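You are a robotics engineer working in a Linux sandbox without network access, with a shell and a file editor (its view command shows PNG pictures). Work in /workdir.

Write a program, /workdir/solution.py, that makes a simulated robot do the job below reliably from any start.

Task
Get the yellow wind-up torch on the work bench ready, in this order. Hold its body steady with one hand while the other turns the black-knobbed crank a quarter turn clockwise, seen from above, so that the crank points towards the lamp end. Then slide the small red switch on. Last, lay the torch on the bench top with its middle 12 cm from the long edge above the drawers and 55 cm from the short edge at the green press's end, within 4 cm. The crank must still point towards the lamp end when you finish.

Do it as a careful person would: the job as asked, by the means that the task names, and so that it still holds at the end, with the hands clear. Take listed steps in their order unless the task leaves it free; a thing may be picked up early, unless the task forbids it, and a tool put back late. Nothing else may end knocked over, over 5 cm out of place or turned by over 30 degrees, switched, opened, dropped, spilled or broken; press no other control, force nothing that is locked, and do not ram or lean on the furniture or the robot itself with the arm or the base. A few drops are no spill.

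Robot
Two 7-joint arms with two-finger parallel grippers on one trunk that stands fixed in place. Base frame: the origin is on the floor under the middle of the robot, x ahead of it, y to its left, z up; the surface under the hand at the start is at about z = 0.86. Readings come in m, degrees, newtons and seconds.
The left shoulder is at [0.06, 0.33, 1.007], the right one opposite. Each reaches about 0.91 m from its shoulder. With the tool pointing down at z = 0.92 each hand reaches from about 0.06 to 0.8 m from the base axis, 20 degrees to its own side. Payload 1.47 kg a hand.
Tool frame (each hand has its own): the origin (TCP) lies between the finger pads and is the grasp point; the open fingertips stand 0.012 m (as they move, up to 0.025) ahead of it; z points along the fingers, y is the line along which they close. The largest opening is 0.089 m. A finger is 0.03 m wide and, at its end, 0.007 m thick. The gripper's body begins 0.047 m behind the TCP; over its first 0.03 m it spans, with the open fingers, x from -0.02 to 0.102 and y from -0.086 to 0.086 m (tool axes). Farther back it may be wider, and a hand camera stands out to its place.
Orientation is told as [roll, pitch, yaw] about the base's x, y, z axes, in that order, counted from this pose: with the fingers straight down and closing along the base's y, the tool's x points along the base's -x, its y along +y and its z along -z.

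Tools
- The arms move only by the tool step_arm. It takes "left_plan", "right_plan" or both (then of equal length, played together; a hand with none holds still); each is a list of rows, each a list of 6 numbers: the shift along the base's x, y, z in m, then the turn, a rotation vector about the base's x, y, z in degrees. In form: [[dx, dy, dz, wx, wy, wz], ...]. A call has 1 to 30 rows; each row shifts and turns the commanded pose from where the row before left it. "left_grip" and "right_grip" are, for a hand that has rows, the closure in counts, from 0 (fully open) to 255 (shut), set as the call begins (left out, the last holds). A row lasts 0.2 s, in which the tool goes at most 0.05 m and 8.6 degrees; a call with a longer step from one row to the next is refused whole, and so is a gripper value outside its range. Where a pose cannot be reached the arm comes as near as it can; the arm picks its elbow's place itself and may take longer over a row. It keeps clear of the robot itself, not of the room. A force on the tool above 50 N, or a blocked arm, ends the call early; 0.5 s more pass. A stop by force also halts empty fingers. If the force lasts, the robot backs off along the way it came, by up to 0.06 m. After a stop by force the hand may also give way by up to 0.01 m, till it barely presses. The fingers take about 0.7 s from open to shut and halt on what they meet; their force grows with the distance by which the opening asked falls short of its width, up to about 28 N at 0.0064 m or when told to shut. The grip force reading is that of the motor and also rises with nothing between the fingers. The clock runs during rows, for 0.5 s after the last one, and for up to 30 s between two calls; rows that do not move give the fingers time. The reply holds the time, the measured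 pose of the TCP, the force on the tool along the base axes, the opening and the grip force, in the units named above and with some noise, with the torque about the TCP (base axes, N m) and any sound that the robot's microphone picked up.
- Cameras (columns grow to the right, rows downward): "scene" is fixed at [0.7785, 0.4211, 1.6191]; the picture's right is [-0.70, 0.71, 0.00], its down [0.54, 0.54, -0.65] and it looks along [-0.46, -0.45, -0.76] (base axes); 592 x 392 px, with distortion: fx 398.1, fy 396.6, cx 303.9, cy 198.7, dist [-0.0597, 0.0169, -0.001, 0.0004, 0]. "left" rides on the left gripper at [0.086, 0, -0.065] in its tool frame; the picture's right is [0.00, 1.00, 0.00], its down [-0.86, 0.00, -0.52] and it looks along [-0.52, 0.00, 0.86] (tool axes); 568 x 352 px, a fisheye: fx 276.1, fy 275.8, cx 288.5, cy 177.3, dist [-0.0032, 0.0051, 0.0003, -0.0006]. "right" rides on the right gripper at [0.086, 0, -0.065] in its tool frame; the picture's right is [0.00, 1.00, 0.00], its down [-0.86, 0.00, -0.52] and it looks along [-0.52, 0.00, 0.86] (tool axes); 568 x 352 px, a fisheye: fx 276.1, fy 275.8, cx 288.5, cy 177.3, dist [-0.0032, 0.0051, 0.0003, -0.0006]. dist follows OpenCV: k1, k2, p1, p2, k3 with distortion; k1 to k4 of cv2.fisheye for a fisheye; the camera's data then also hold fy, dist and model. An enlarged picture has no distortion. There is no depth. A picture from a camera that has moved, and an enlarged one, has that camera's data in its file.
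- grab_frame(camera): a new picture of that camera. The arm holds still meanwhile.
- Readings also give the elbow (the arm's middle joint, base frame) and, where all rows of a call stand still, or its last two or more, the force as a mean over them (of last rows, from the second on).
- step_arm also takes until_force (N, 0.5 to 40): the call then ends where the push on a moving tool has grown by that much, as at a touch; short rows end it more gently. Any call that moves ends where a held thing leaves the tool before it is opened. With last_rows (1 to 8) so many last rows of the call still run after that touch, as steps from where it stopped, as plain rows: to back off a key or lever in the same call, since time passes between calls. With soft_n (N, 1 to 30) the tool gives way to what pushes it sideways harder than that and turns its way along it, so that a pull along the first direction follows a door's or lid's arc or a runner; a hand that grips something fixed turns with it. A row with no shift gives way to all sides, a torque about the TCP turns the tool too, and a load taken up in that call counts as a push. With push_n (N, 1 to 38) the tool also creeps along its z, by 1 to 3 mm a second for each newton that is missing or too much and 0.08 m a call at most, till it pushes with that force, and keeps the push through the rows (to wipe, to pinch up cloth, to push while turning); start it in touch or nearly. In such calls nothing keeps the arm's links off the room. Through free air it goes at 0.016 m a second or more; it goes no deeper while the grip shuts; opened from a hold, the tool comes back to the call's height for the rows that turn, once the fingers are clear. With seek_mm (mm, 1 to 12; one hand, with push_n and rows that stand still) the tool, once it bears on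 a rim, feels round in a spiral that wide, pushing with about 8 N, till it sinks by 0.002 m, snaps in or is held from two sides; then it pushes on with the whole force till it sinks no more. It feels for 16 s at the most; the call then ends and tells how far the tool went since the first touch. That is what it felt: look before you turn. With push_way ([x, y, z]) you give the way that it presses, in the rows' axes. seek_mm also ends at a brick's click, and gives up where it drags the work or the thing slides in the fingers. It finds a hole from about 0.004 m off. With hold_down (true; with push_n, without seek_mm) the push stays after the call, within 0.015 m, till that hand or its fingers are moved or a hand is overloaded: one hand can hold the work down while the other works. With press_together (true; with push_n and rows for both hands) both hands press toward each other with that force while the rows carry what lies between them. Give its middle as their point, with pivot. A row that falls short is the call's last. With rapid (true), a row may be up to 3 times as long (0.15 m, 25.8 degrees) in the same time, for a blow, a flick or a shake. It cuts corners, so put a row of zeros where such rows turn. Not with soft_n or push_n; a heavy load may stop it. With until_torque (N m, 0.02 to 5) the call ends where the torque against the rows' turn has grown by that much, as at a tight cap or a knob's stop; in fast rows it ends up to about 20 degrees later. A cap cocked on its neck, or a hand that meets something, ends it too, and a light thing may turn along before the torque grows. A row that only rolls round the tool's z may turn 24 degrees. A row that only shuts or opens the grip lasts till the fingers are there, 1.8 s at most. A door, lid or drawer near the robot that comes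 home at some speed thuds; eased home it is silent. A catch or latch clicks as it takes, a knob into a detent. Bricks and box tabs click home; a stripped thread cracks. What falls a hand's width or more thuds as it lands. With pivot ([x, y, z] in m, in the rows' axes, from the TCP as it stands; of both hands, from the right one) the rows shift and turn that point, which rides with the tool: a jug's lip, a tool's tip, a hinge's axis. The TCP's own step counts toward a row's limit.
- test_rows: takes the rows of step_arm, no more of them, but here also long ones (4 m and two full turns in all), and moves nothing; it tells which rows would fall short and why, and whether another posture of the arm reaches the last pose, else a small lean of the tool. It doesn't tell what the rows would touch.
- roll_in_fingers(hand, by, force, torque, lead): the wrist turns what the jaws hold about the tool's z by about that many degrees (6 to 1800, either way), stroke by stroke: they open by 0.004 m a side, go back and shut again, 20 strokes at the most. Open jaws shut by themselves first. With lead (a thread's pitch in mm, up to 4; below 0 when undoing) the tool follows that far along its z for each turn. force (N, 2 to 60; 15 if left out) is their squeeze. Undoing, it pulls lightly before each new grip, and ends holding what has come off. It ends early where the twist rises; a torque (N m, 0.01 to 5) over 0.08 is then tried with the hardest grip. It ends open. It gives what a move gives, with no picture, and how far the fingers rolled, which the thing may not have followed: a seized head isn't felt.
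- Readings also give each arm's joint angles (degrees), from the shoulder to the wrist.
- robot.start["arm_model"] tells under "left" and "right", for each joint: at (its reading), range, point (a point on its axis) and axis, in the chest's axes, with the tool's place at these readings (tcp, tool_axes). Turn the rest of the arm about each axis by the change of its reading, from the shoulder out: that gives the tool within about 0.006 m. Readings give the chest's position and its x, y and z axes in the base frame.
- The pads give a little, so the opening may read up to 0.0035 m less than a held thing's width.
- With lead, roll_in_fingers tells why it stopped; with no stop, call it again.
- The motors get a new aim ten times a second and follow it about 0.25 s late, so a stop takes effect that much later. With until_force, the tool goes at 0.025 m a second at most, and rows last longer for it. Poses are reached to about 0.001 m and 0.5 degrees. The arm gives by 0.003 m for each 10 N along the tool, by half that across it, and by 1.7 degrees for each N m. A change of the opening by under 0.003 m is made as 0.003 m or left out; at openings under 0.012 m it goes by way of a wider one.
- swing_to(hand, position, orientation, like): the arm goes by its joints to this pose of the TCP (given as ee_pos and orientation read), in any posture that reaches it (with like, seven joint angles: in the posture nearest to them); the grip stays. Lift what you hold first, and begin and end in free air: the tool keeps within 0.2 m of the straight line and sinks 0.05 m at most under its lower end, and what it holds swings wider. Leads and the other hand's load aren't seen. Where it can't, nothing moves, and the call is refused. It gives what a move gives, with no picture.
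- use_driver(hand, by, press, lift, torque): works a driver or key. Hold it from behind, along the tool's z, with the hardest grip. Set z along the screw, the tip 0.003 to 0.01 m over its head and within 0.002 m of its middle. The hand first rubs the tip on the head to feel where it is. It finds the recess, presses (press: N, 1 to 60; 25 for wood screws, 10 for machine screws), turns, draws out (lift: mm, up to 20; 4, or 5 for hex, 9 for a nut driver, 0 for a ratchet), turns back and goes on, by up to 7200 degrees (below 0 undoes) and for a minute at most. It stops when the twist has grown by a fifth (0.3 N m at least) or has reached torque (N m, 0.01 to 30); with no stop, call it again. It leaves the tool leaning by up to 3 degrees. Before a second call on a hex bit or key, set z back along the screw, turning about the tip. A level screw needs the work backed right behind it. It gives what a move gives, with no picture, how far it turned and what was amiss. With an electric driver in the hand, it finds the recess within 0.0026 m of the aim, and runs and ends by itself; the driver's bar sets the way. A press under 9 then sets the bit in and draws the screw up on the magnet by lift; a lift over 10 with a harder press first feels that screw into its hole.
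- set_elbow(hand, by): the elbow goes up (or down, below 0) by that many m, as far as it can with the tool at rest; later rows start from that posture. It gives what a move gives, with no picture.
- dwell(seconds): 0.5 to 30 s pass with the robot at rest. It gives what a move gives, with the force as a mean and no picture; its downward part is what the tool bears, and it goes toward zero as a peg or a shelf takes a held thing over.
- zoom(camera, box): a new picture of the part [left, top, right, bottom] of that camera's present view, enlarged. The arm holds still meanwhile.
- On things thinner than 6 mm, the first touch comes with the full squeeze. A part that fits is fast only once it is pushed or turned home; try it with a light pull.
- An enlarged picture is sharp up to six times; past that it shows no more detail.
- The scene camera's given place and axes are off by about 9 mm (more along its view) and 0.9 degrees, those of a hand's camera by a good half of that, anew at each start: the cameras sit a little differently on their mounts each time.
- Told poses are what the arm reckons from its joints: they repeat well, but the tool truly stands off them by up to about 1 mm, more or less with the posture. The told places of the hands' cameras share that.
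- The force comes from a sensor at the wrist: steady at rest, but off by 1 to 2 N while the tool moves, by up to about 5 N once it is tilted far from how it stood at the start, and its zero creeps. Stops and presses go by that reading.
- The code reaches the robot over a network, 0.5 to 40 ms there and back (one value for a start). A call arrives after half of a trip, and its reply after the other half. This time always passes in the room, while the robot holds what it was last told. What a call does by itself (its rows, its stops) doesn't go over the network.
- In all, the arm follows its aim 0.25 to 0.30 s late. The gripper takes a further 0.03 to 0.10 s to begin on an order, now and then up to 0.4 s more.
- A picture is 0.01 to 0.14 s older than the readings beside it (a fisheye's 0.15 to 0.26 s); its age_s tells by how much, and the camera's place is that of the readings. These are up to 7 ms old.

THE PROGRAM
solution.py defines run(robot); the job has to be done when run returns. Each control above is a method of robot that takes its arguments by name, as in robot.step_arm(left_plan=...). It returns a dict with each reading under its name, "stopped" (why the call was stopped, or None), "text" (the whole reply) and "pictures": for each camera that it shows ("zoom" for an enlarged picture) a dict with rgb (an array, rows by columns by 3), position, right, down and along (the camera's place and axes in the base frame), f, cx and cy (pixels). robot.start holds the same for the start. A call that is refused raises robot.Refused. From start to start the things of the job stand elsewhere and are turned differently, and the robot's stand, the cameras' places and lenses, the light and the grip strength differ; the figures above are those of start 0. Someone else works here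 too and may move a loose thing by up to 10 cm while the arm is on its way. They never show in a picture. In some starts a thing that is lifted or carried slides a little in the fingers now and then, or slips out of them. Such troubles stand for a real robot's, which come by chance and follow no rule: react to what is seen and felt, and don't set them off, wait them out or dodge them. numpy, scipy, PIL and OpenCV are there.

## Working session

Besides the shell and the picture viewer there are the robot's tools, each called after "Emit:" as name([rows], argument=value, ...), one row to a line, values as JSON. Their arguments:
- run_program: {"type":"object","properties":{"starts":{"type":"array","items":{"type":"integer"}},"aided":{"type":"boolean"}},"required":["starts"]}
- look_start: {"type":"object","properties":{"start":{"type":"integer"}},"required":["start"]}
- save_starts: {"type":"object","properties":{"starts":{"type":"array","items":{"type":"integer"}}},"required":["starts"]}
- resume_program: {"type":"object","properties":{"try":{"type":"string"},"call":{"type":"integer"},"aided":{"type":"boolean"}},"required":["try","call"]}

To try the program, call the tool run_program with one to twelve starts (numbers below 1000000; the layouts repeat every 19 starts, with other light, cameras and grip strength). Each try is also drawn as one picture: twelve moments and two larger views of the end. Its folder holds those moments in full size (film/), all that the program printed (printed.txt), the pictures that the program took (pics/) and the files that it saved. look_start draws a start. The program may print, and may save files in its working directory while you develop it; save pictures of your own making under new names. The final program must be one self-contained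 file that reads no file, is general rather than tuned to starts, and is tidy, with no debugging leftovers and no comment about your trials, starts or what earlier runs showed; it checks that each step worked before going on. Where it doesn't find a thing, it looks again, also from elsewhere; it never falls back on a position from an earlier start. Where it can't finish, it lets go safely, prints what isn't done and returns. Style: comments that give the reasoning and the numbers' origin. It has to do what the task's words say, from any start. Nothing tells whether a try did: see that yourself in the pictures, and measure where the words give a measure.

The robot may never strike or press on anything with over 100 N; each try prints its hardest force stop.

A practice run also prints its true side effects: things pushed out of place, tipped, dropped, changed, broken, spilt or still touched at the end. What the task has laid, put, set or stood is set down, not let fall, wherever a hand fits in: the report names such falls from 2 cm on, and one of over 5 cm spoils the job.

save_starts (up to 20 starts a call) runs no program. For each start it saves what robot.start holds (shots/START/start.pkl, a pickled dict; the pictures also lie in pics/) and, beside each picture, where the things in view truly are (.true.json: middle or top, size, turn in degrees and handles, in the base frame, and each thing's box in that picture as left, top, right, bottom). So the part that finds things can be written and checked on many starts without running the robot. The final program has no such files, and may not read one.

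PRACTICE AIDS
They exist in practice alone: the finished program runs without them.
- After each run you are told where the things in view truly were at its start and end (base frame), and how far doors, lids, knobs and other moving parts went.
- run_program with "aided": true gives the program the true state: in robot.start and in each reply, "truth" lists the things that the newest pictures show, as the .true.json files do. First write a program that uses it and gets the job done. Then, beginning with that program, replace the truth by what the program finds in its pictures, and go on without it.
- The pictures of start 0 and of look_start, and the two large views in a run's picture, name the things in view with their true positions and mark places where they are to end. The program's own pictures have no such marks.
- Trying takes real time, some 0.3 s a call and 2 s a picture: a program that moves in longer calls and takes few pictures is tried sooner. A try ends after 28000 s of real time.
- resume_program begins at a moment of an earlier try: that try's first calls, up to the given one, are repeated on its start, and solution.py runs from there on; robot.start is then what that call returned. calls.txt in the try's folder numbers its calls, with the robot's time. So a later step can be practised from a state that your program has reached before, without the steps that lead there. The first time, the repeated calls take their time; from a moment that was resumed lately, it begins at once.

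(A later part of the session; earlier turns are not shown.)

View /workdir/view/scene_0.png

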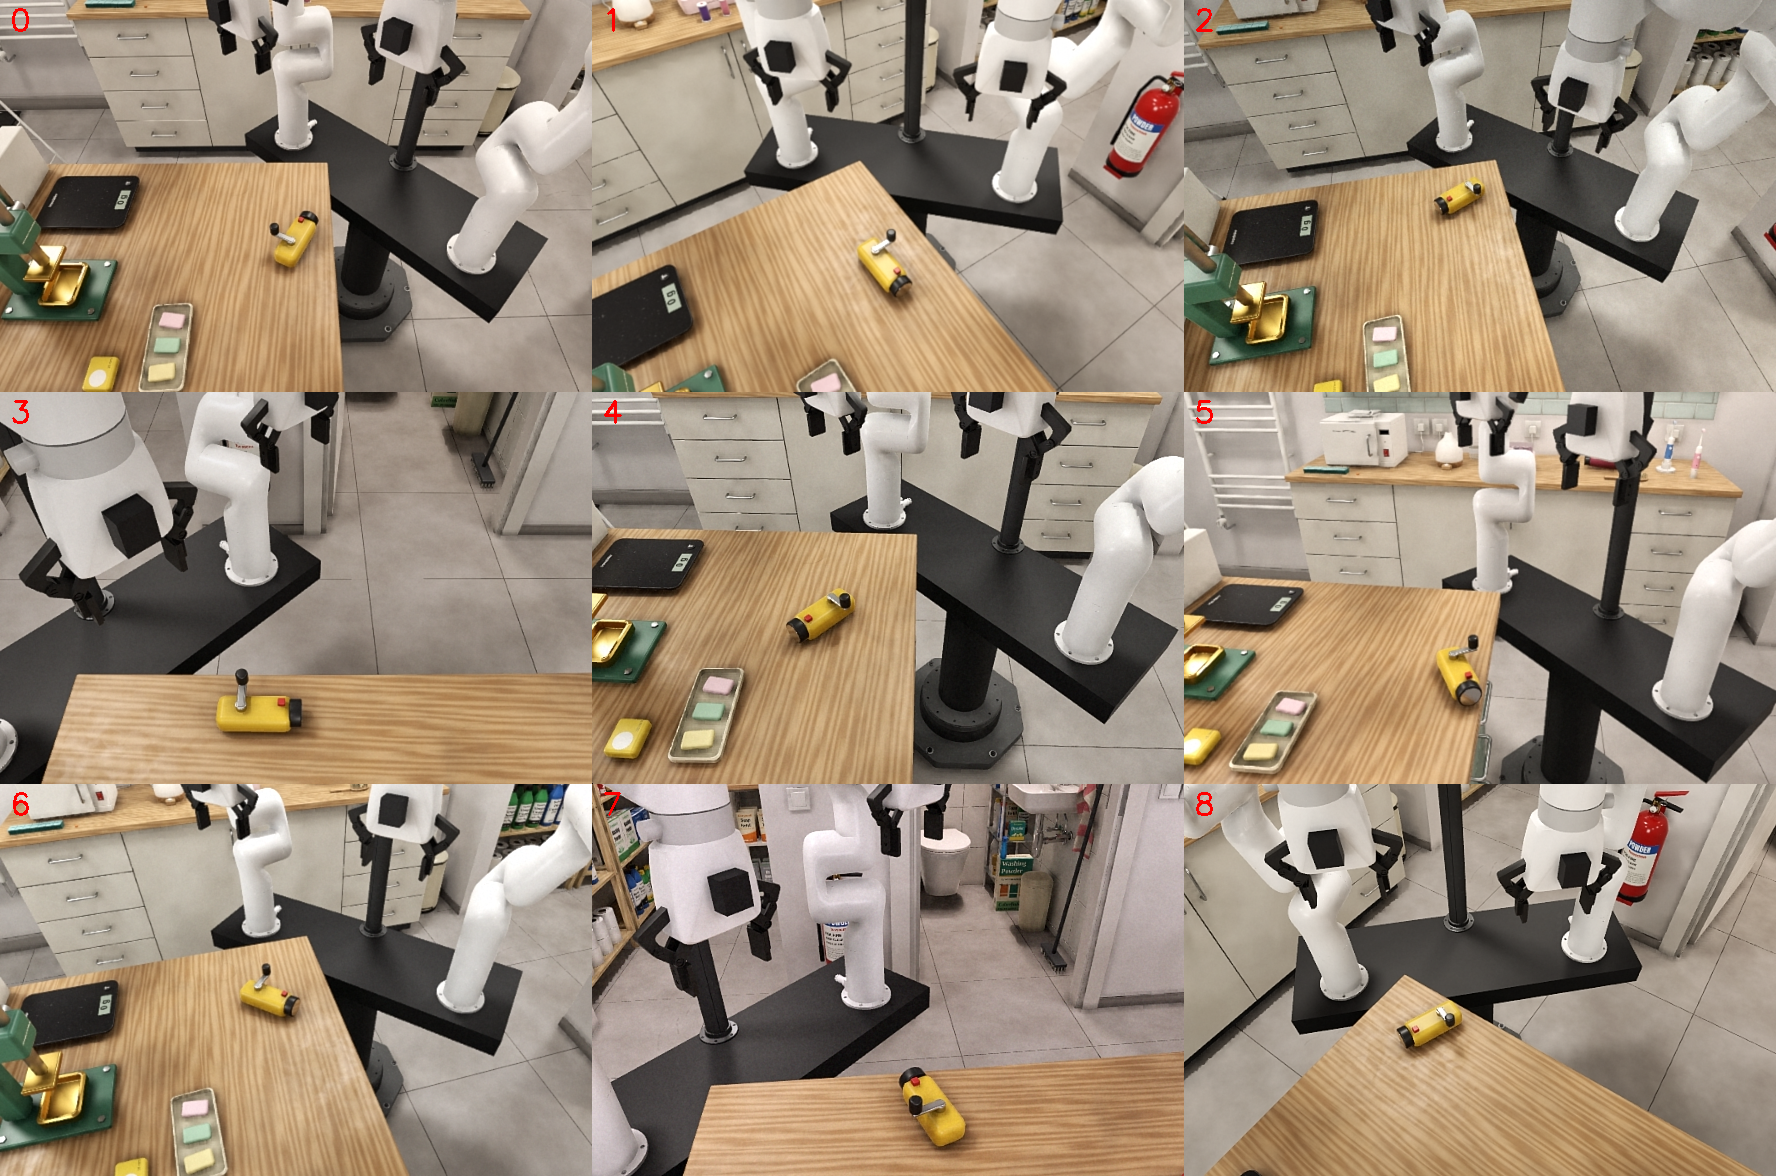

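View /workdir/view/scene_1.png

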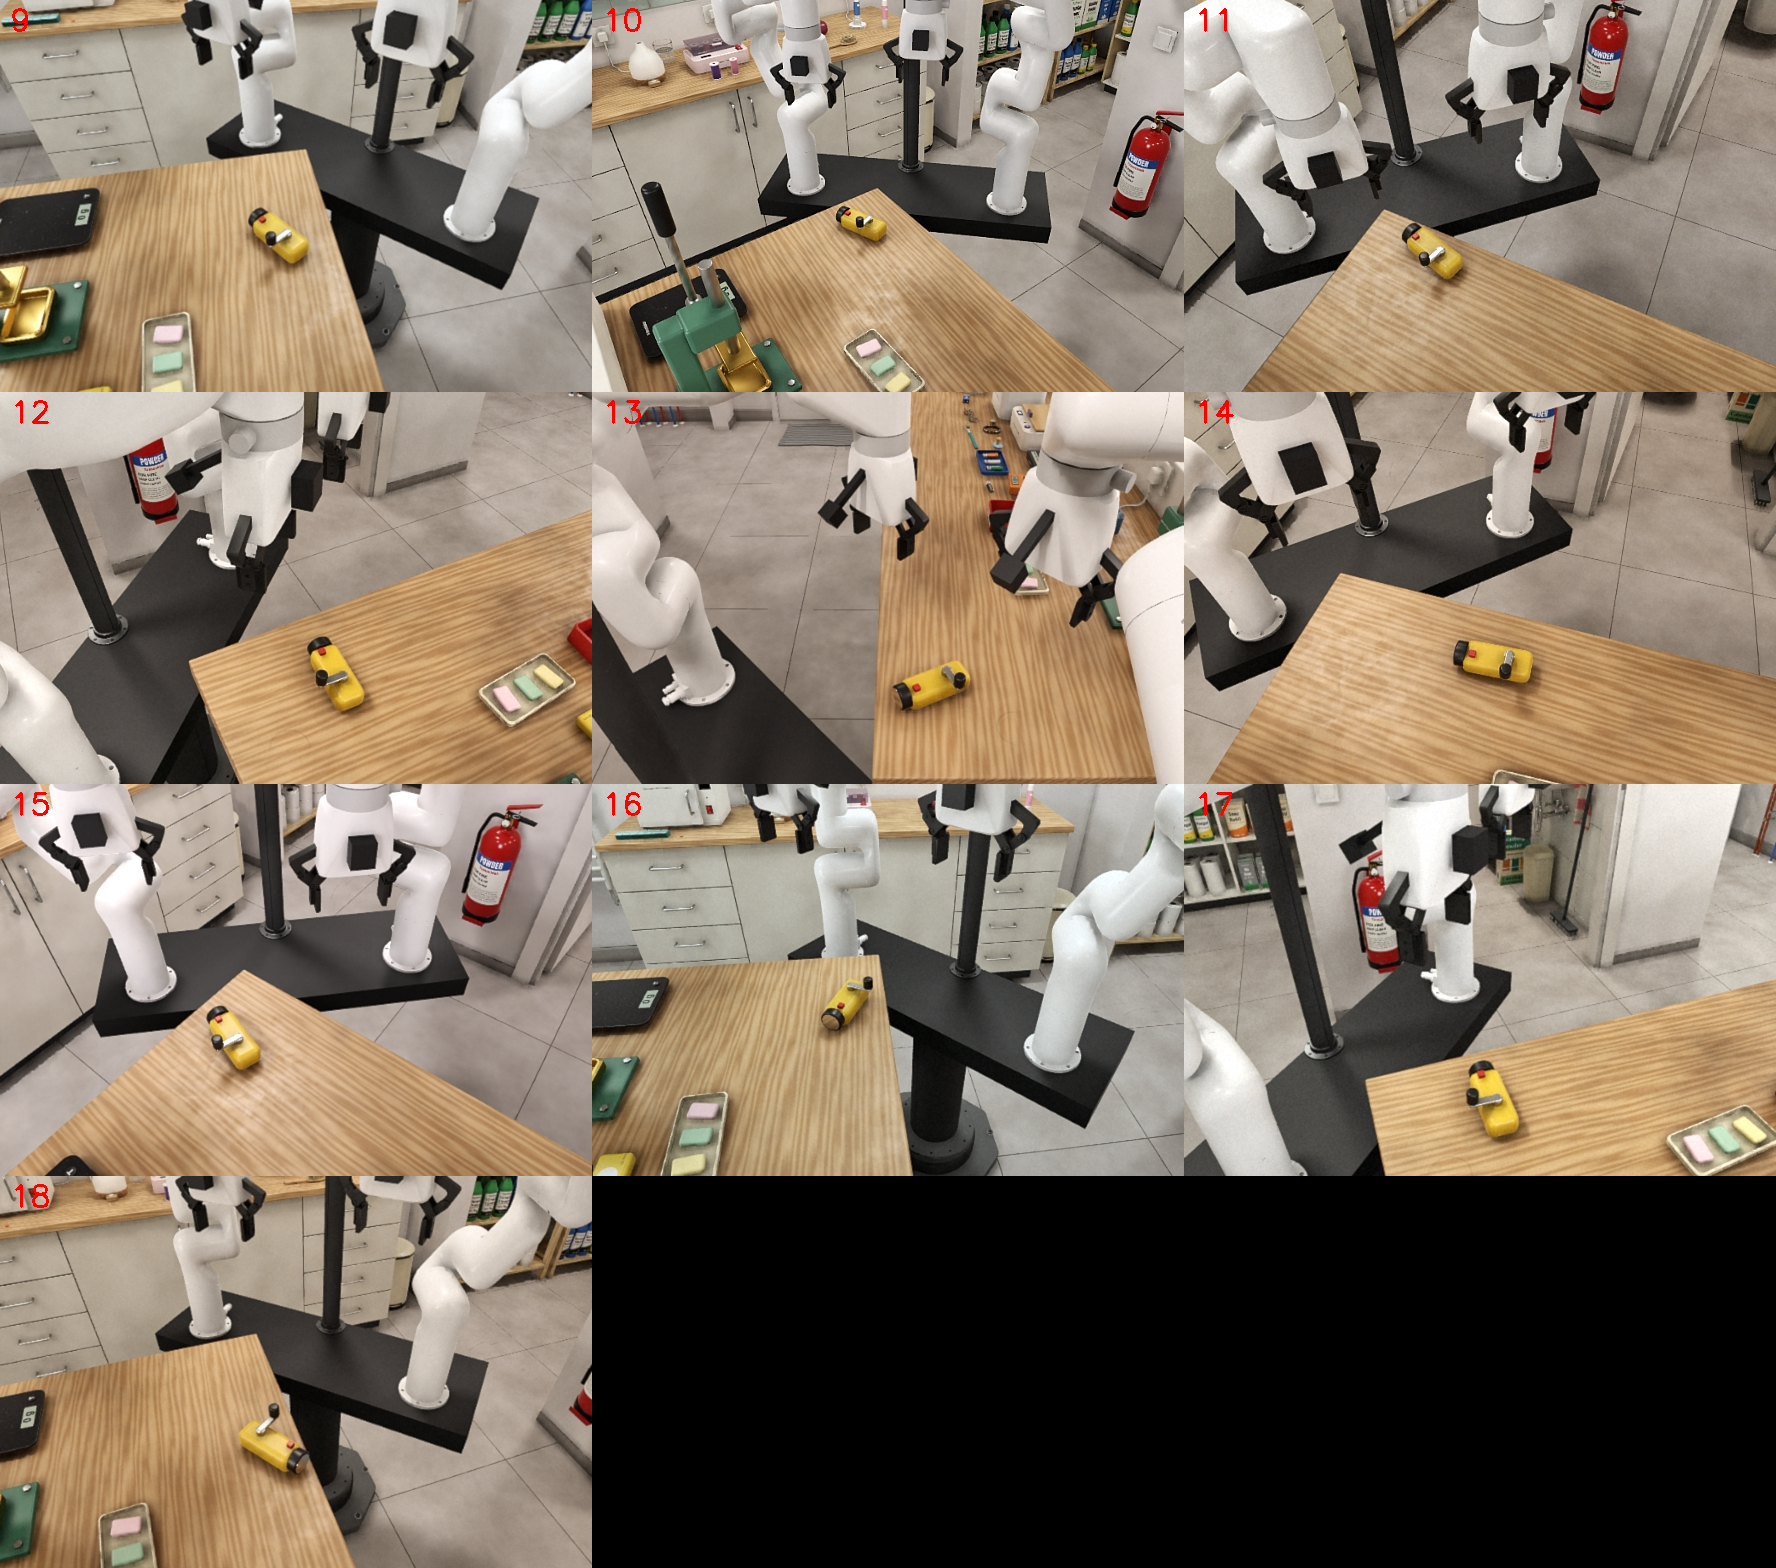

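View /workdir/view/left_0.png

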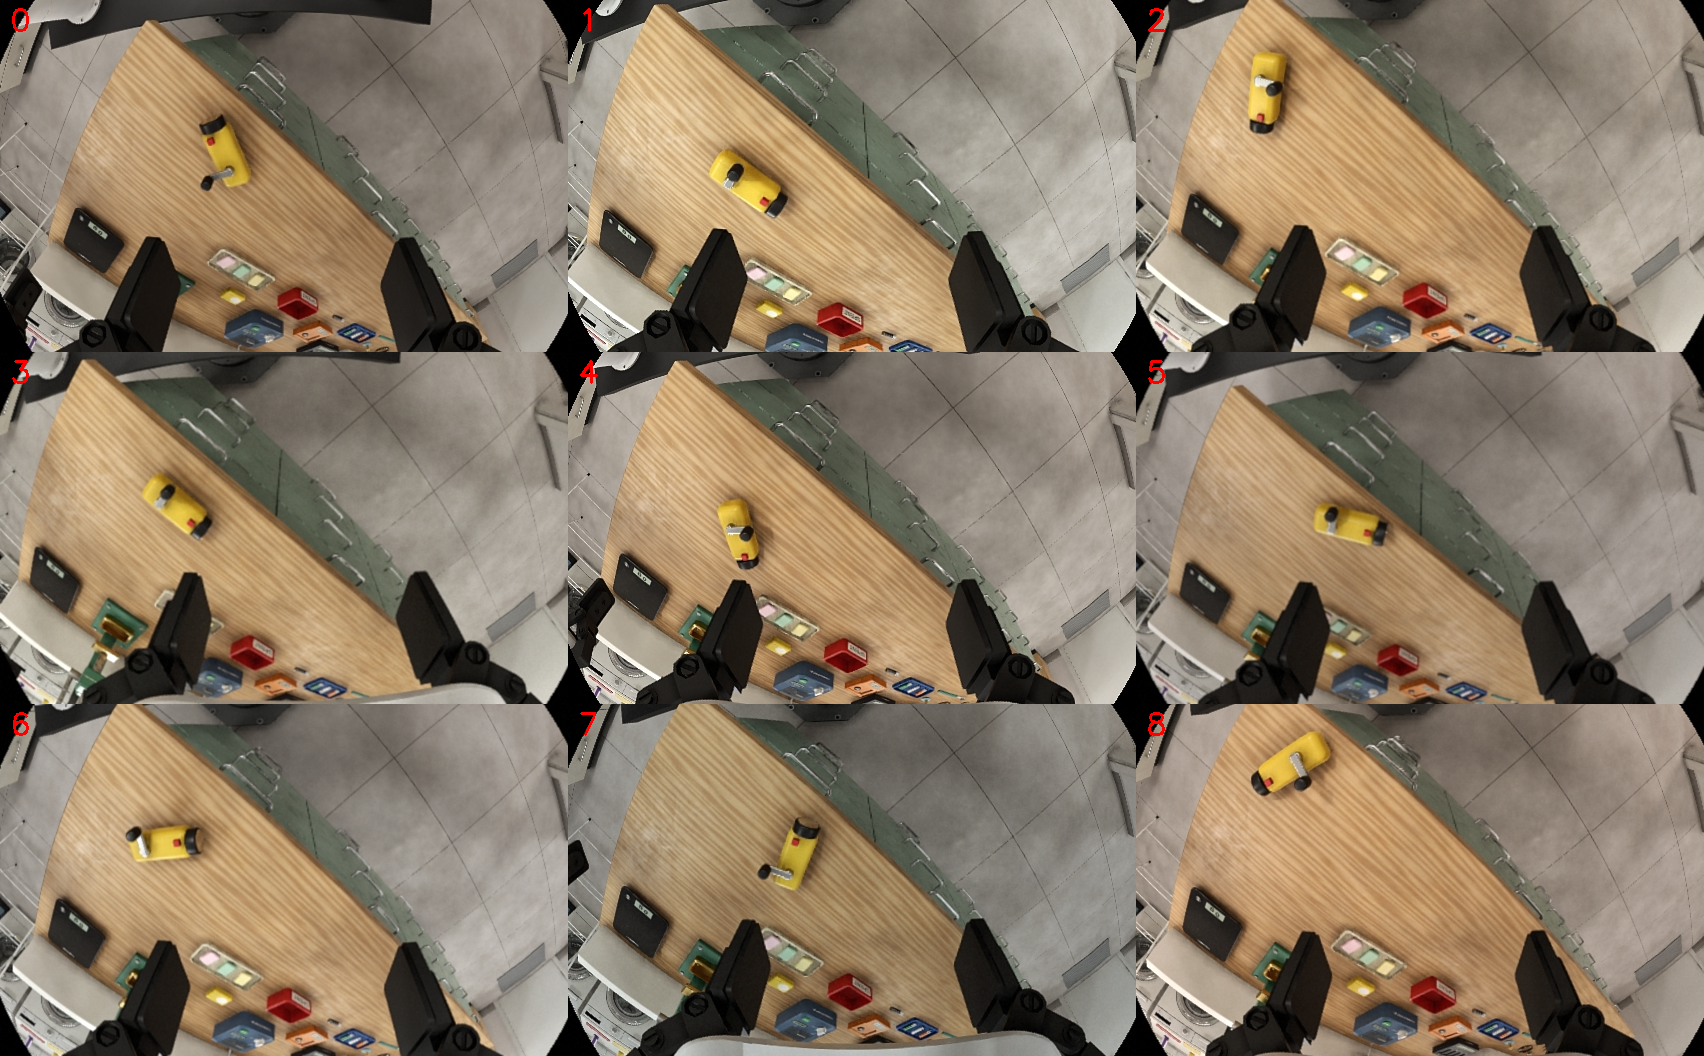

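View /workdir/view/right_1.png

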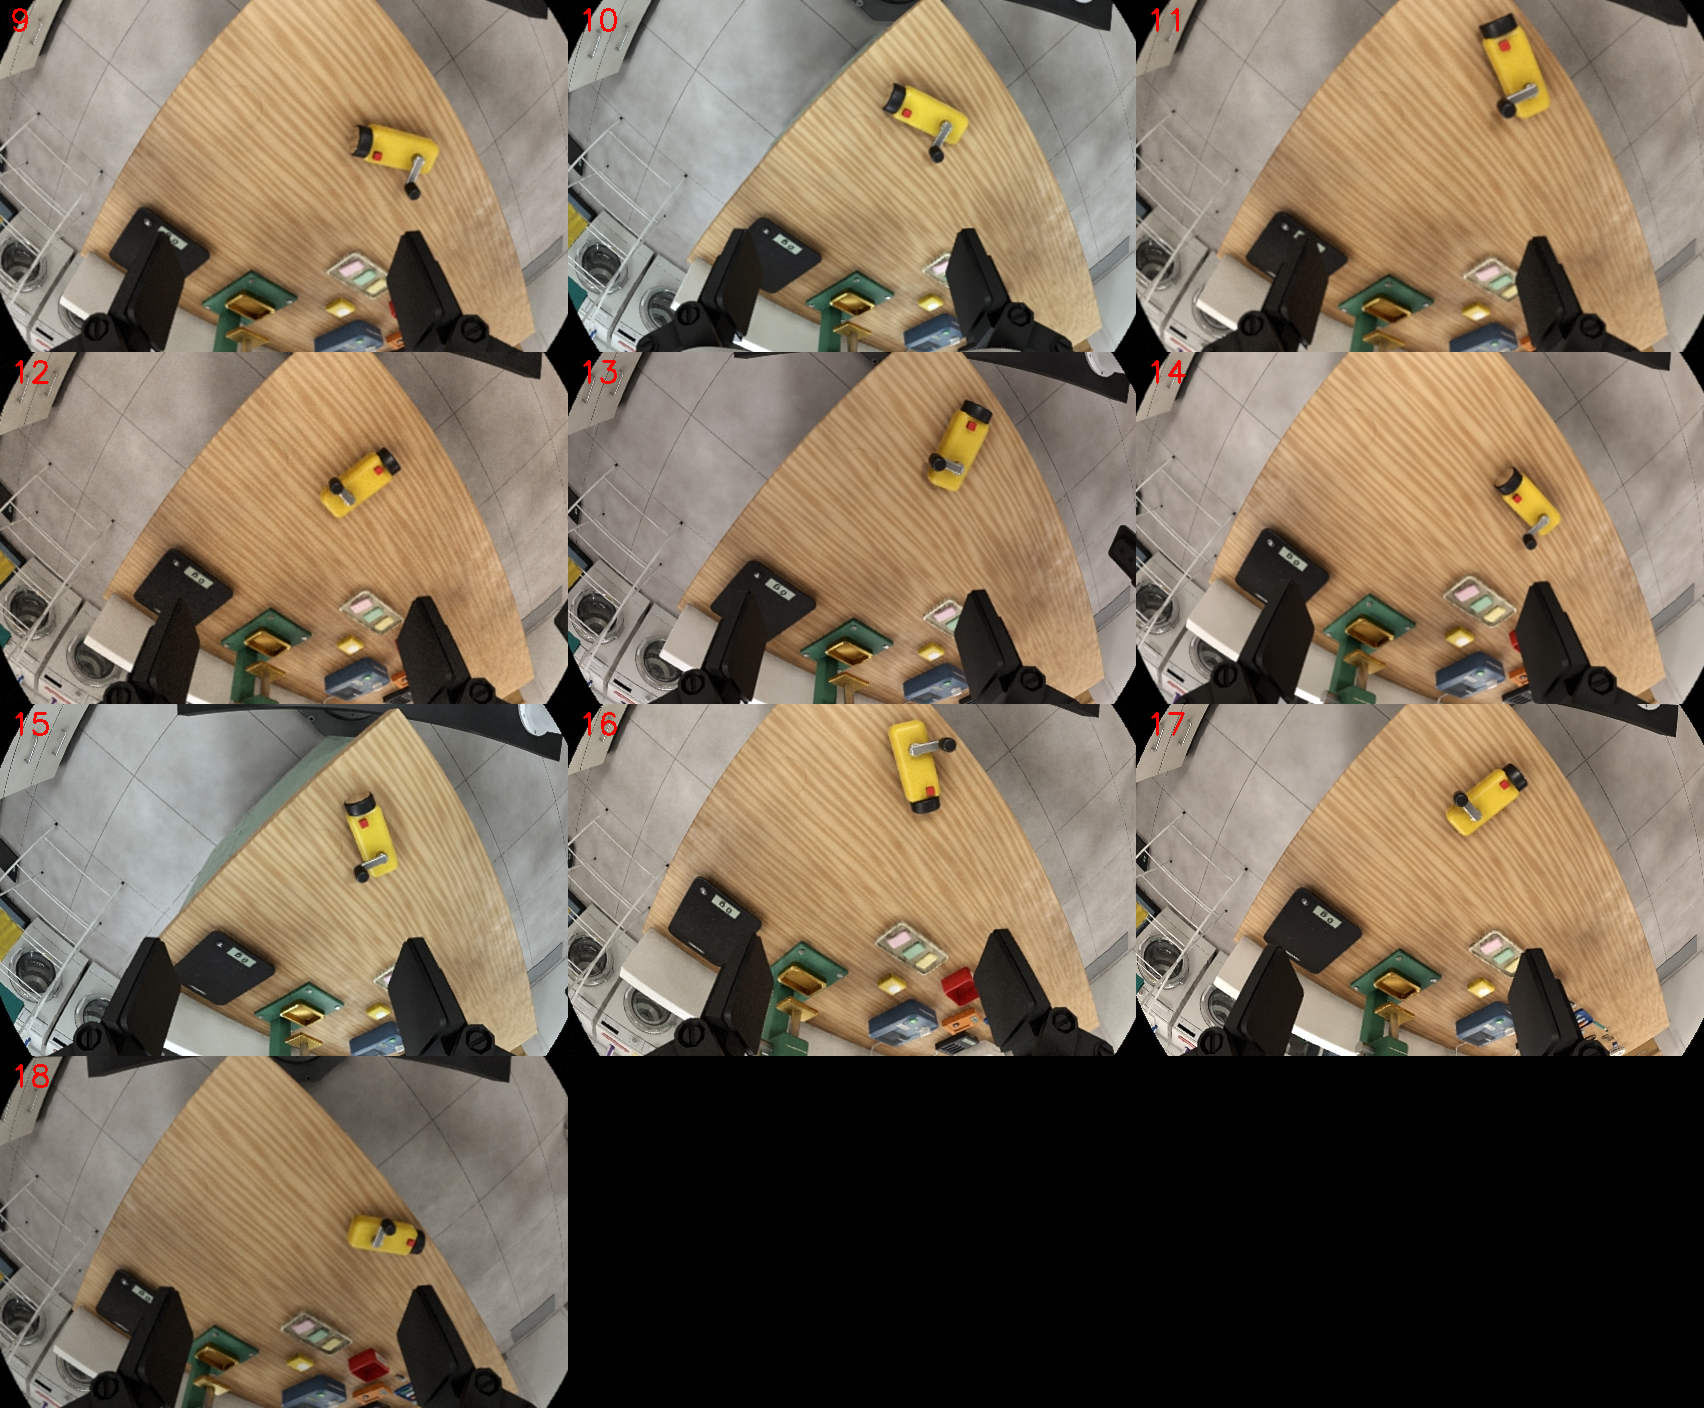

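```bash
cd /workdir; cat > dev/base.py <<'E'
import pickle, numpy as np, cv2
from scipy.spatial.transform import Rotation as Rot
R0=np.diag([-1.,1,-1])
def Rof(o): return Rot.from_euler('xyz',o,degrees=True).as_matrix()@R0
def oof(R): return Rot.from_matrix(R@R0).as_euler('xyz',degrees=True)
def Rz(a): return Rot.from_euler('z',a,degrees=True).as_matrix()
def Ry(a): return Rot.from_euler('y',a,degrees=True).as_matrix()
class B:
    def __init__(s,robot):
        s.r=robot; s.last=robot.start; s.n=0
    def pose(s,h): return np.array(s.last[h+'_ee_pos']),Rof(s.last[h+'_orientation'])
    def go(s,h,p,R=None,grip=None,step=0.04,ang=8,rv=None,**kw):
        p0,Rn=s.pose(h)
        if rv is None: rv=np.zeros(3) if R is None else Rot.from_matrix(R@Rn.T).as_rotvec(degrees=True)
        rv=np.array(rv,float)
        d=np.array(p)-p0
        n=int(max(1,np.ceil(np.linalg.norm(d)/step),np.ceil(np.linalg.norm(rv)/ang)))
        rows=[list(map(float,np.r_[d/n,rv/n]))]*n
        while rows:
            a={h+'_plan':rows[:30]}; rows=rows[30:]
            if grip is not None: a[h+'_grip']=grip
            s.last=s.r.step_arm(**a,**kw)
            if s.last['stopped']: break
        s.say(h)
        return s.last
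    def say(s,h):
        L=s.last
        print(h,'t',L['time_s'],L[h+'_ee_pos'],L[h+'_orientation'],'F',L[h+'_ft_force'],'T',L[h+'_wrist_torque'],'w',L[h+'_width'],L[h+'_grasp_force'],'q',L[h+'_joint angles'],L['stopped'],list(L.get('pictures',{})))
    def save(s,name,x):
        pickle.dump(x,open(name+'.pkl','wb'))
def project(c,P):
    d=np.atleast_2d(P)-c['position']
    x,y,z=d@c['right'],d@c['down'],d@c['along']
    if c.get('model')=='fisheye':
        r=np.hypot(x,y);t=np.arctan2(r,z);k=c['dist']
        td=t*(1+k[0]*t**2+k[1]*t**4+k[2]*t**6+k[3]*t**8);s=td/np.maximum(r,1e-9)
        a,b=x*s,y*s
    else:
        a,b=x/z,y/z
        if c.get('model')=='radial':
            k=c['dist'];r2=a*a+b*b;g=1+k[0]*r2+k[1]*r2**2+k[4]*r2**3
            a,b=a*g+2*k[2]*a*b+k[3]*(r2+2*a*a),b*g+k[2]*(r2+2*b*b)+2*k[3]*a*b
    return np.c_[c['cx']+c['f']*a,c['cy']+c.get('fy',c['f'])*b]
E
cat dev/base.py > solution.py; cat >> solution.py <<'E'
def run(robot):
    b=B(robot)
    print(robot.start['truth'])
    T={t['name']:t for t in robot.start['truth']}
    c=np.array(T['wind-up torch']['centre']); yaw=T['wind-up torch']['yaw']
    shots=[]
    def shot(h,name,pt,half):
        g=robot.grab_frame(camera=h); cam=g['pictures'][h]
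        u=project(cam,pt)[0]
        box=[int(max(0,u[0]-half*1.4)),int(max(0,u[1]-half)),int(min(567,u[0]+half*1.4)),int(min(351,u[1]+half))]
        z=robot.zoom(camera=h,box=box)
        shots.append((name,g,z,box))
    r=b.go('left',[0.3,0.35,1.25]); print(r['text']); print(r.keys())
    h='right'
    # views: camera looks at torch from given azimuth/elevation
    for name,hy,tilt,dist in [('top',0,-31,0.22),('a',0,0,0.22),('b',-90,0,0.22),('b2',-90,30,0.25),('c',-180,0,0.22)]:
        R=Rz(hy)@Ry(-tilt)@R0
        along=R@np.array([-0.52,0,0.86]); campos=c+[0,0,0.02]-along*dist
        p=campos-R@np.array([0.086,0,-0.065])
        b.go(h,p,R)
        shot(h,name,c+[0,0,0.02],90)
    print(shots[-1][2]['text']); print({k:v for k,v in shots[-1][2]['pictures']['zoom'].items() if k!='rgb'})
    g=robot.grab_frame(camera='scene'); cam=g['pictures']['scene']
    u=project(cam,c)[0]
    z=robot.zoom(camera='scene',box=[int(u[0]-50),int(u[1]-35),int(u[0]+50),int(u[1]+35)])
    shots.append(('scene',g,z,None))
    b.save('shots',shots)
E
```

```text
(no output)
```

Emit:
run_program(starts=[9], aided=true)

```text
start 9: the program ran to its end; ended at 13 s after 18 calls; force stops 0; side effects: none; picture: runs/002_start9/film.png
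truly, at the start (base frame, m): wind-up torch middle [0.449, 0.03, 0.883], turned 78.0 degrees; torch crank middle [0.48, 0.052, 0.917], turned to 0.0 degrees (shut 0.0, open 360.0); torch switch middle [0.45, -0.006, 0.904], slid to -0.0 (shut 0.0, open 0.012); bench top top [0.958, 0.527, 0.86], turned 45.0 degrees; kitchen scale tare button middle [0.593, -0.388, 0.879], slid to -0.0 (shut 0.0, open 0.002)
truly, at the end (base frame, m): wind-up torch middle [0.449, 0.03, 0.883], turned 78.0 degrees; torch crank middle [0.48, 0.052, 0.917], turned to 0.0 degrees (shut 0.0, open 360.0); torch switch middle [0.45, -0.006, 0.904], slid to -0.0 (shut 0.0, open 0.012); soap scrap middle [0.721, 0.0, 0.868], turned 37.0 degrees; soap scrap middle [0.757, 0.035, 0.868], turned 45.0 degrees; soap scrap dish middle [0.757, 0.035, 0.867], turned -132.0 degrees; bench far right top drawer middle [0.498, -0.032, 0.706], slid to 0.0 (shut 0.0, open 0.347); soap scrap middle [0.792, 0.071, 0.868], turned 53.0 degrees; tape cassette middle [0.873, -0.004, 0.87], turned -135.0 degrees; press ram middle [0.838, -0.216, 1.039], slid to -0.0 (shut 0.0, open 0.08)
truly, parts that move: torch crank turns from 0 (shut) to 360 (open) degrees: 0 at the start, 0 to 0 on the way, 0 at the end; torch switch slides from 0 (shut) to 12 (open) mm: -0 at the start, -0 to -0 on the way, -0 at the end; kitchen scale tare button slides from 0 (shut) to 2 (open) mm: -0 at the start, -0 to -0 on the way, -0 at the end; bench far right top drawer slides from 0 (shut) to 347 (open) mm: 0 at the start, 0 to 0 on the way, 0 at the end; press ram slides from 0 (shut) to 80 (open) mm: -0 at the start, -0 to -0 on the way, -0 at the end
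now': -0.0, 'shut_open': [0.0, 0.002]}]
left t 2.3 [0.3002, 0.3492, 1.2498] [0.0, 0.0, 0.0] F [0.0, 0.5, 0.1] T [-0.07, 0.0, 0.0] w 0.0887 0.0 q [69.4, -45.7, -28.1, 95.2, -24.1, 124.5, -145.2] None []
time_s: 2.3
left_ee_pos: [0.3002, 0.3492, 1.2498]
left_orientation: [0.0, 0.0, 0.0]
left_ft_force: [0.0, 0.5, 0.1]
left_wrist_torque: [-0.07, 0.0, 0.0]
left_width: 0.0887
left_grasp_force: 0.0
left_joint angles: [69.4, -45.7, -28.1, 95.2, -24.1, 124.5, -145.2]
left_elbow: [0.021, 0.505, 1.245]
right_ee_pos: [0.3697, -0.1299, 1.1705]
right_orientation: [0.0, 0.0, 0.0]
right_ft_force: [0.2, 0.4, -0.1]
right_wrist_torque: [-0.05, 0.03, 0.0]
right_width: 0.0887
right_grasp_force: 0.0
right_joint angles: [55.3, -18.8, -17.1, 101.2, -5.5, 96.7, -141.6]
right_elbow: [0.0458, -0.377, 1.3008]
left joints allow a turn about the tool's z of: [80.0, -360.0]
chest position: [0.0, 0.0001, 1.007]
chest axes: [[1.0, 0.0, 0.0], [0.0, 1.0, 0.0], [0.0, 0.0, 1.0]]
dict_keys(['stopped', 'text', 'time_s', 'left_ee_pos', 'left_orientation', 'left_ft_force', 'left_wrist_torque', 'left_width', 'left_grasp_force', 'left_joint angles', 'left_elbow', 'right_ee_pos', 'right_orientation', 'right_ft_force', 'right_wrist_torque', 'right_width', 'right_grasp_force', 'right_joint angles', 'right_elbow', "left joints allow a turn about the tool's z of", 'chest position', 'chest axes', 'truth', 'pictures'])
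right t 4.5 [0.4884, 0.0292, 1.023] [-0.1, 30.8, 0.1] F [0.0, -0.2, -1.0] T [0.04, 0.05, -0.02] w 0.0887 0.0 q [36.4, 52.5, -15.5, 30.5, 29.4, 124.4, -145.3] None []
right t 6.1 [0.4206, 0.0298, 1.0288] [0.3, 0.1, -0.3] F [0.0, 0.1, -0.1] T [-0.01, 0.0, 0.0] w 0.0887 0.1 q [69.0, 6.4, -25.6, 99.8, 3.2, 74.2, -137.1] None []
right t 9.1 [0.4494, 0.0595, 1.0273] [-0.1, 0.2, -89.8] F [-0.4, -0.1, 0.0] T [0.02, -0.06, 0.01] w 0.0887 0.0 q [73.1, 16.7, -33.5, 88.9, 9.6, 77.3, -51.6] None []
right t 10.3 [0.4498, 0.1173, 1.0176] [0.0, -21.0, -89.9] F [-0.4, 0.0, 0.5] T [0.02, -0.04, 0.02] w 0.0887 0.1 q [64.2, 51.6, -29.5, 34.5, 7.8, 112.4, -46.2] None []
right t 13.3 [0.4767, 0.0299, 1.0252] [-0.1, -0.3, 179.8] F [-0.3, -0.1, -0.3] T [-0.01, -0.05, -0.01] w 0.0887 0.0 q [82.5, 21.1, -51.4, 88.6, 16.9, 78.6, 29.8] None []
2.01 times; it has an f, cx and cy of its own
{'position': array([0.5634, 0.028 , 1.0914]), 'right': array([-0.0045, -1.    , -0.0032]), 'down': array([-0.8538,  0.0021,  0.5206]), 'along': array([-0.5206,  0.005 , -0.8538]), 'f': 554.5, 'cx': 287.7, 'cy': 286.9, 'age_s': 0.17}
```

```bash
cd /workdir; ls -R runs/002_start9; cat runs/002_start9/calls.txt; head -c 1500 runs/002_start9/printed.txt; python3 -c "
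import pickle,cv2,numpy as np
S=pickle.load(open('runs/002_start9/shots.pkl','rb'))
ims=[]
for n,g,z,box in S:
    im=z['pictures']['zoom']['rgb'];print(n,im.shape,box)
    ims.append(cv2.resize(im,(700,500)))
cv2.imwrite('view/close.png',np.vstack([np.hstack(ims[:2]),np.hstack(ims[2:4]),np.hstack(ims[4:6])])[...,::-1])
"
```

```text
runs/002_start9:
calls.txt
film
film.png
pics
printed.txt
shots.pkl
solution.py

runs/002_start9/film:
00_0s.png
01_0s.png
02_6s.png
03_6s.png
04_6s.png
05_13s.png
06_13s.png
07_13s.png
08_13s.png
09_13s.png
10_13s.png
11_13s.png

runs/002_start9/pics:
000_left.json
000_left.png
000_right.json
000_right.png
000_scene.json
000_scene.png
003_right.json
003_right.png
004_zoom.json
004_zoom.png
007_right.json
007_right.png
008_zoom.json
008_zoom.png
010_right.json
010_right.png
011_zoom.json
011_zoom.png
013_right.json
013_right.png
014_zoom.json
014_zoom.png
017_right.json
017_right.png
018_zoom.json
018_zoom.png
019_scene.json
019_scene.png
020_zoom.json
020_zoom.png
1 2.3 s step_arm
2 4.5 s step_arm
3 4.5 s grab_frame
4 4.5 s zoom
5 6.1 s step_arm
6 6.1 s grab_frame
7 6.1 s zoom
8 9.1 s step_arm
9 9.1 s grab_frame
10 9.1 s zoom
11 10.3 s step_arm
12 10.3 s grab_frame
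13 10.3 s zoom
14 13.3 s step_arm
15 13.3 s grab_frame
16 13.3 s zoom
17 13.3 s grab_frame
18 13.4 s zoom
[{'name': 'wind-up torch', 'centre': [0.449, 0.03, 0.883], 'size': [0.135, 0.052, 0.046], 'yaw': 78.0, 'tilt': 0, 'foot_top_z': [0.86, 0.906]}, {'name': 'torch crank', 'centre': [0.48, 0.052, 0.917], 'handles': [[0.494, 0.049, 0.928]], 'moves': 'turns', 'axis': [0.0, 0.0, -1.0], 'pivot': [0.454, 0.057, 0.9], 'now': 0.0, 'shut_open': [0.0, 360.0]}, {'name': 'torch switch', 'centre': [0.45, -0.006, 0.904], 'handles': [[0.45, -0.006, 0.906]], 'moves': 'slides', 'axis': [-0.98, 0.2, 0.0], 'now': -0.0, 'shut_open': [0.0, 0.012]}, {'name': 'bench top', 'top': [0.958, 0.527, 0.86], 'size': [1.8, 0.22], 'yaw': 45.0}, {'name': 'kitchen scale tare button', 'centre': [0.593, -0.388, 0.879], 'handles': [[0.593, -0.388, 0.881]], 'moves': 'slides', 'axis': [0.0, 0.0, -1.0], 'now': -0.0, 'shut_open': [0.0, 0.002]}]
left t 2.3 [0.3002, 0.3492, 1.2498] [0.0, 0.0, 0.0] F [0.0, 0.5, 0.1] T [-0.07, 0.0, 0.0] w 0.0887 0.0 q [69.4, -45.7, -28.1, 95.2, -24.1, 124.5, -145.2] None []
time_s: 2.3
left_ee_pos: [0.3002, 0.3492, 1.2498]
left_orientation: [0.0, 0.0, 0.0]
left_ft_force: [0.0, 0.5, 0.1]
left_wrist_torque: [-0.07, 0.0, 0.0]
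left_width: 0.0887
left_grasp_force: 0.0
left_joint angles: [69.4, -45.7, -28.1, 95.2, -24.1, 124.5, -145.2]
left_elbow: [0.021, 0.505, 1.245]
right_ee_pos: [0.3697, -0.1299, 1.1705]
right_orientation: [0.0, 0.0, 0.0]
right_ft_force: [0.2, 0.4, -0.1]
right_wrist_torque: [-0.05, 0.03, 0.0]
right_width: 0.0887
right_grasp_force: 0.0
right_joint angles: [55.3, -18.8, -17.1, top (568, 568, 3) [165, 87, 417, 267]
a (568, 568, 3) [162, 86, 414, 266]
b (568, 568, 3) [162, 87, 414, 267]
b2 (568, 568, 3) [161, 90, 413, 270]
c (568, 568, 3) [161, 86, 413, 266]
scene (393, 592, 3) None
```

View /workdir/view/close.png

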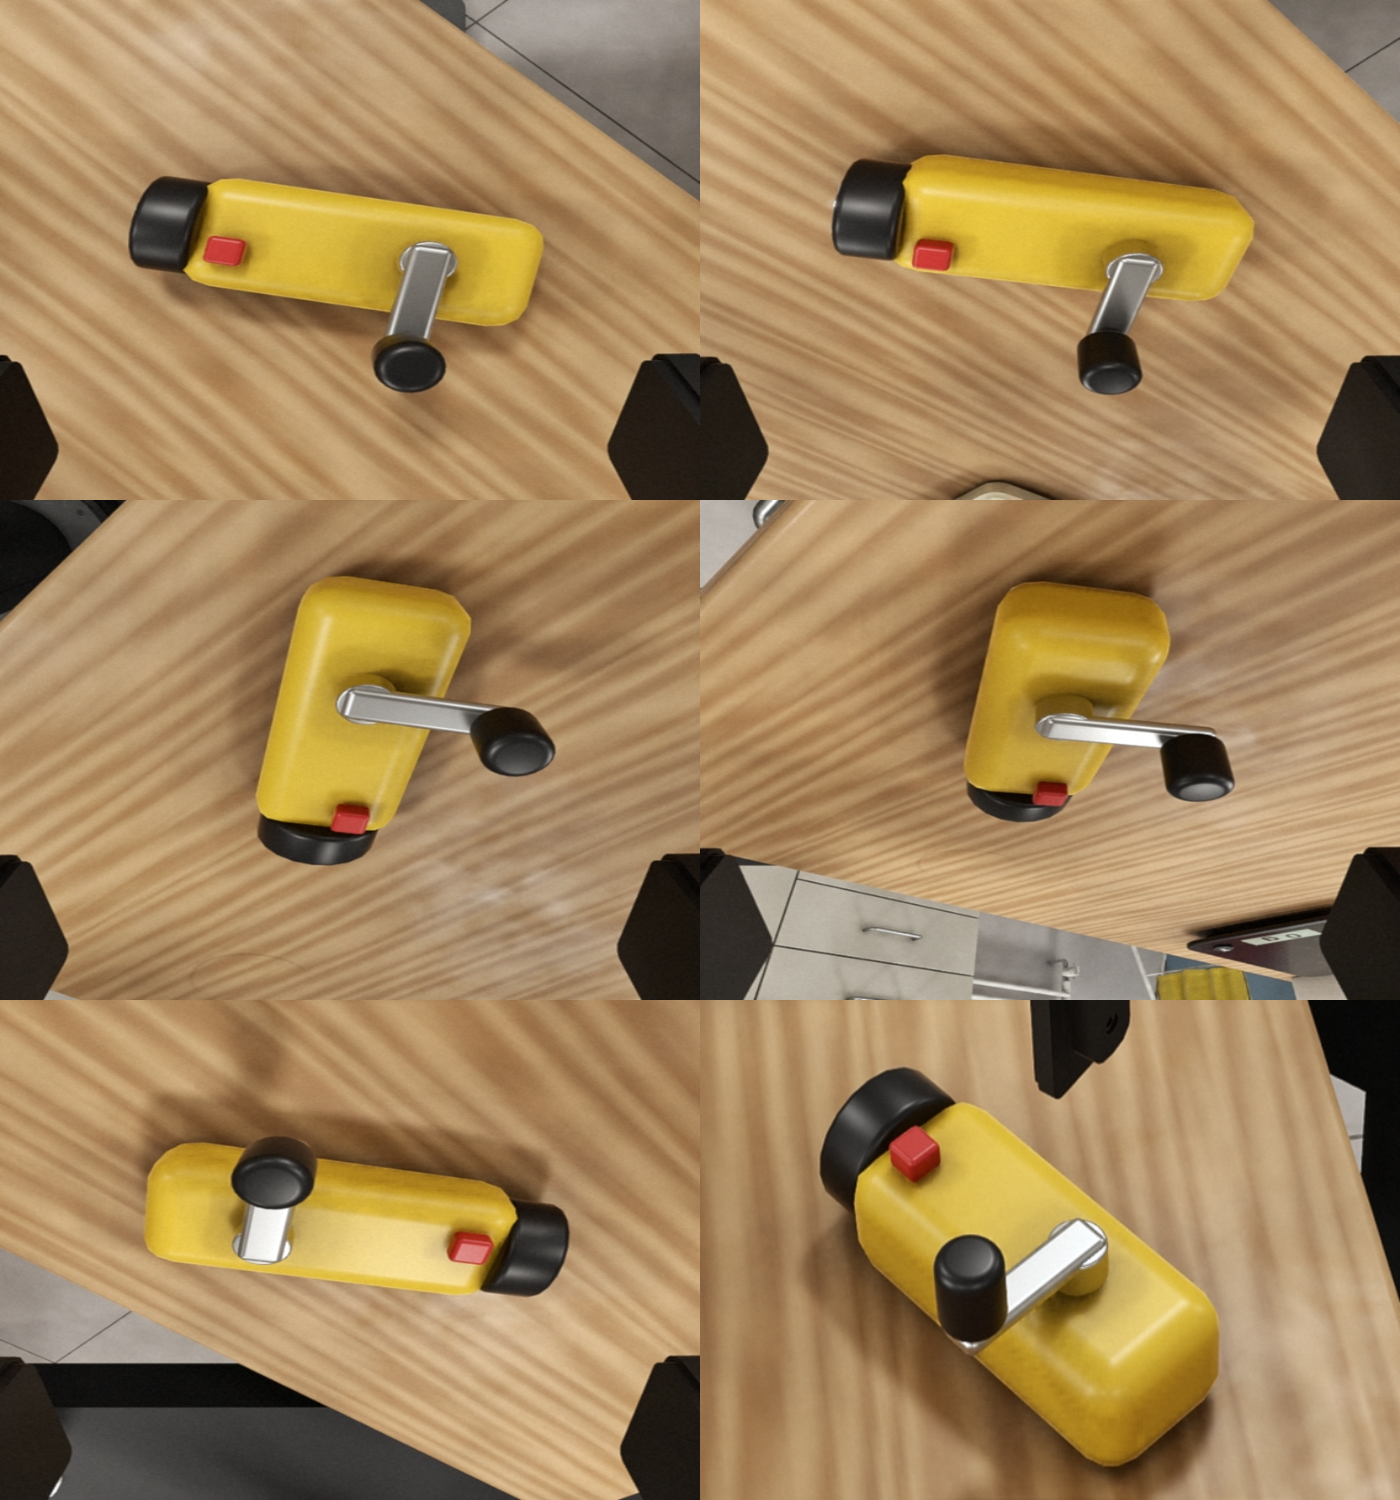

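View /workdir/runs/002_start9/film.png

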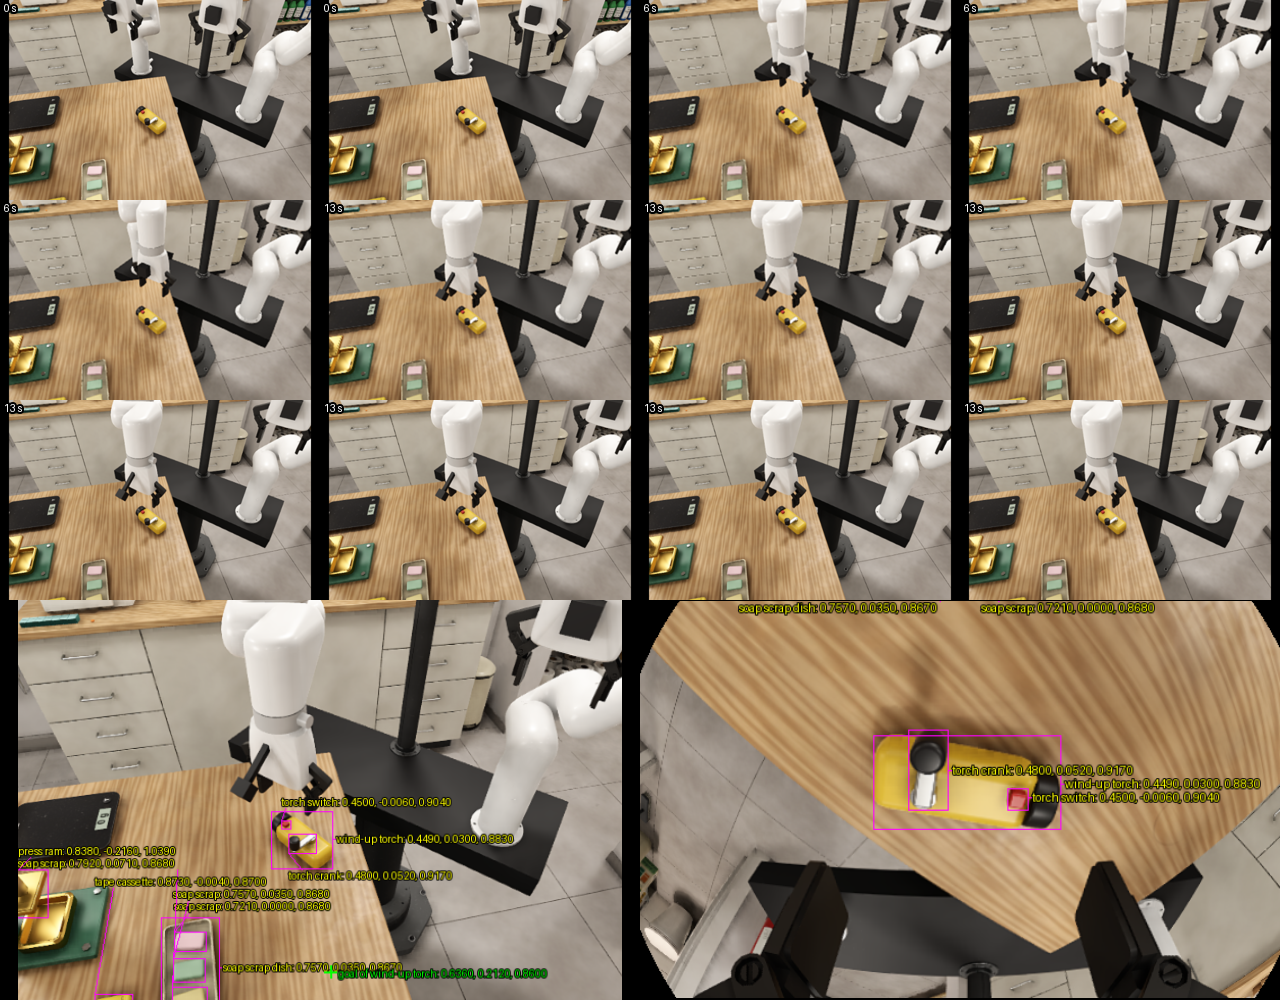

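```bash
cd /workdir; cat dev/base.py > solution.py; cat >> solution.py <<'E'
def run(robot):
    b=B(robot)
    shots=[]
    def shot(h,name,pt,half):
        g=robot.grab_frame(camera=h); cam=g['pictures'][h]
        u=project(cam,pt)[0]
        box=[int(max(0,u[0]-half)),int(max(0,u[1]-half)),int(min(567,u[0]+half)),int(min(351,u[1]+half))]
        z=robot.zoom(camera=h,box=box)
        shots.append((name,g,z,box))
    def still(h,grip=None,n=3):
        a={h+'_plan':[[0]*6]*n}
        if grip is not None: a[h+'_grip']=grip
        b.last=robot.step_arm(**a); b.say(h)
    b.go('right',[0.47,-0.15,1.15],Rz(0)@R0); still('right')
    b.go('left',[0.47,0.25,1.15],Rz(90)@R0); still('left')
    R=Rz(90)@Ry(59)@R0
    print('left axes',R.round(2).T)
    b.go('left',[0.47,0.15,1.10],R); still('left')
    # right hand in front of the left camera
    cam=np.array([0.47,0.15,1.10])+R@np.array([0.086,0,-0.065]); al=R@np.array([-0.52,0,0.86]);print(cam,al)
    # look direction is 28 deg from vertical for this lean; tilt further for level view
    R=Rz(90)@Ry(100)@R0
    b.go('left',[0.47,0.15,1.12],R); still('left')
    cam=np.array([0.47,0.15,1.12])+R@np.array([0.086,0,-0.065]); al=R@np.array([-0.52,0,0.86]);print(cam,al)
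    P=np.array([0.47,-0.08,cam[2]-0.02])
    b.go('right',P,Rz(-90)@R0,grip=255); still('right')
    shot('left','closed_face',P+[0,0,0.03],130)
    shot('left','closed_tip',P+[0,0,0.0],60)
    still('right',100,6)
    shot('left','half_face',P+[0,0,0.03],130)
    still('right',0,6)
    shot('left','open_face',P+[0,0,0.03],130)
    b.go('right',P,Rz(0)@R0,grip=255); still('right')
    shot('left','closed_side',P+[0,0,0.03],130)
    shot('left','closed_side_tip',P+[0,0,0.0],60)
    for g in [230,200,170,140,110,80,50,20]:
        still('right',g,5)
    b.save('shots',shots)
E
```

```text
(no output)
```

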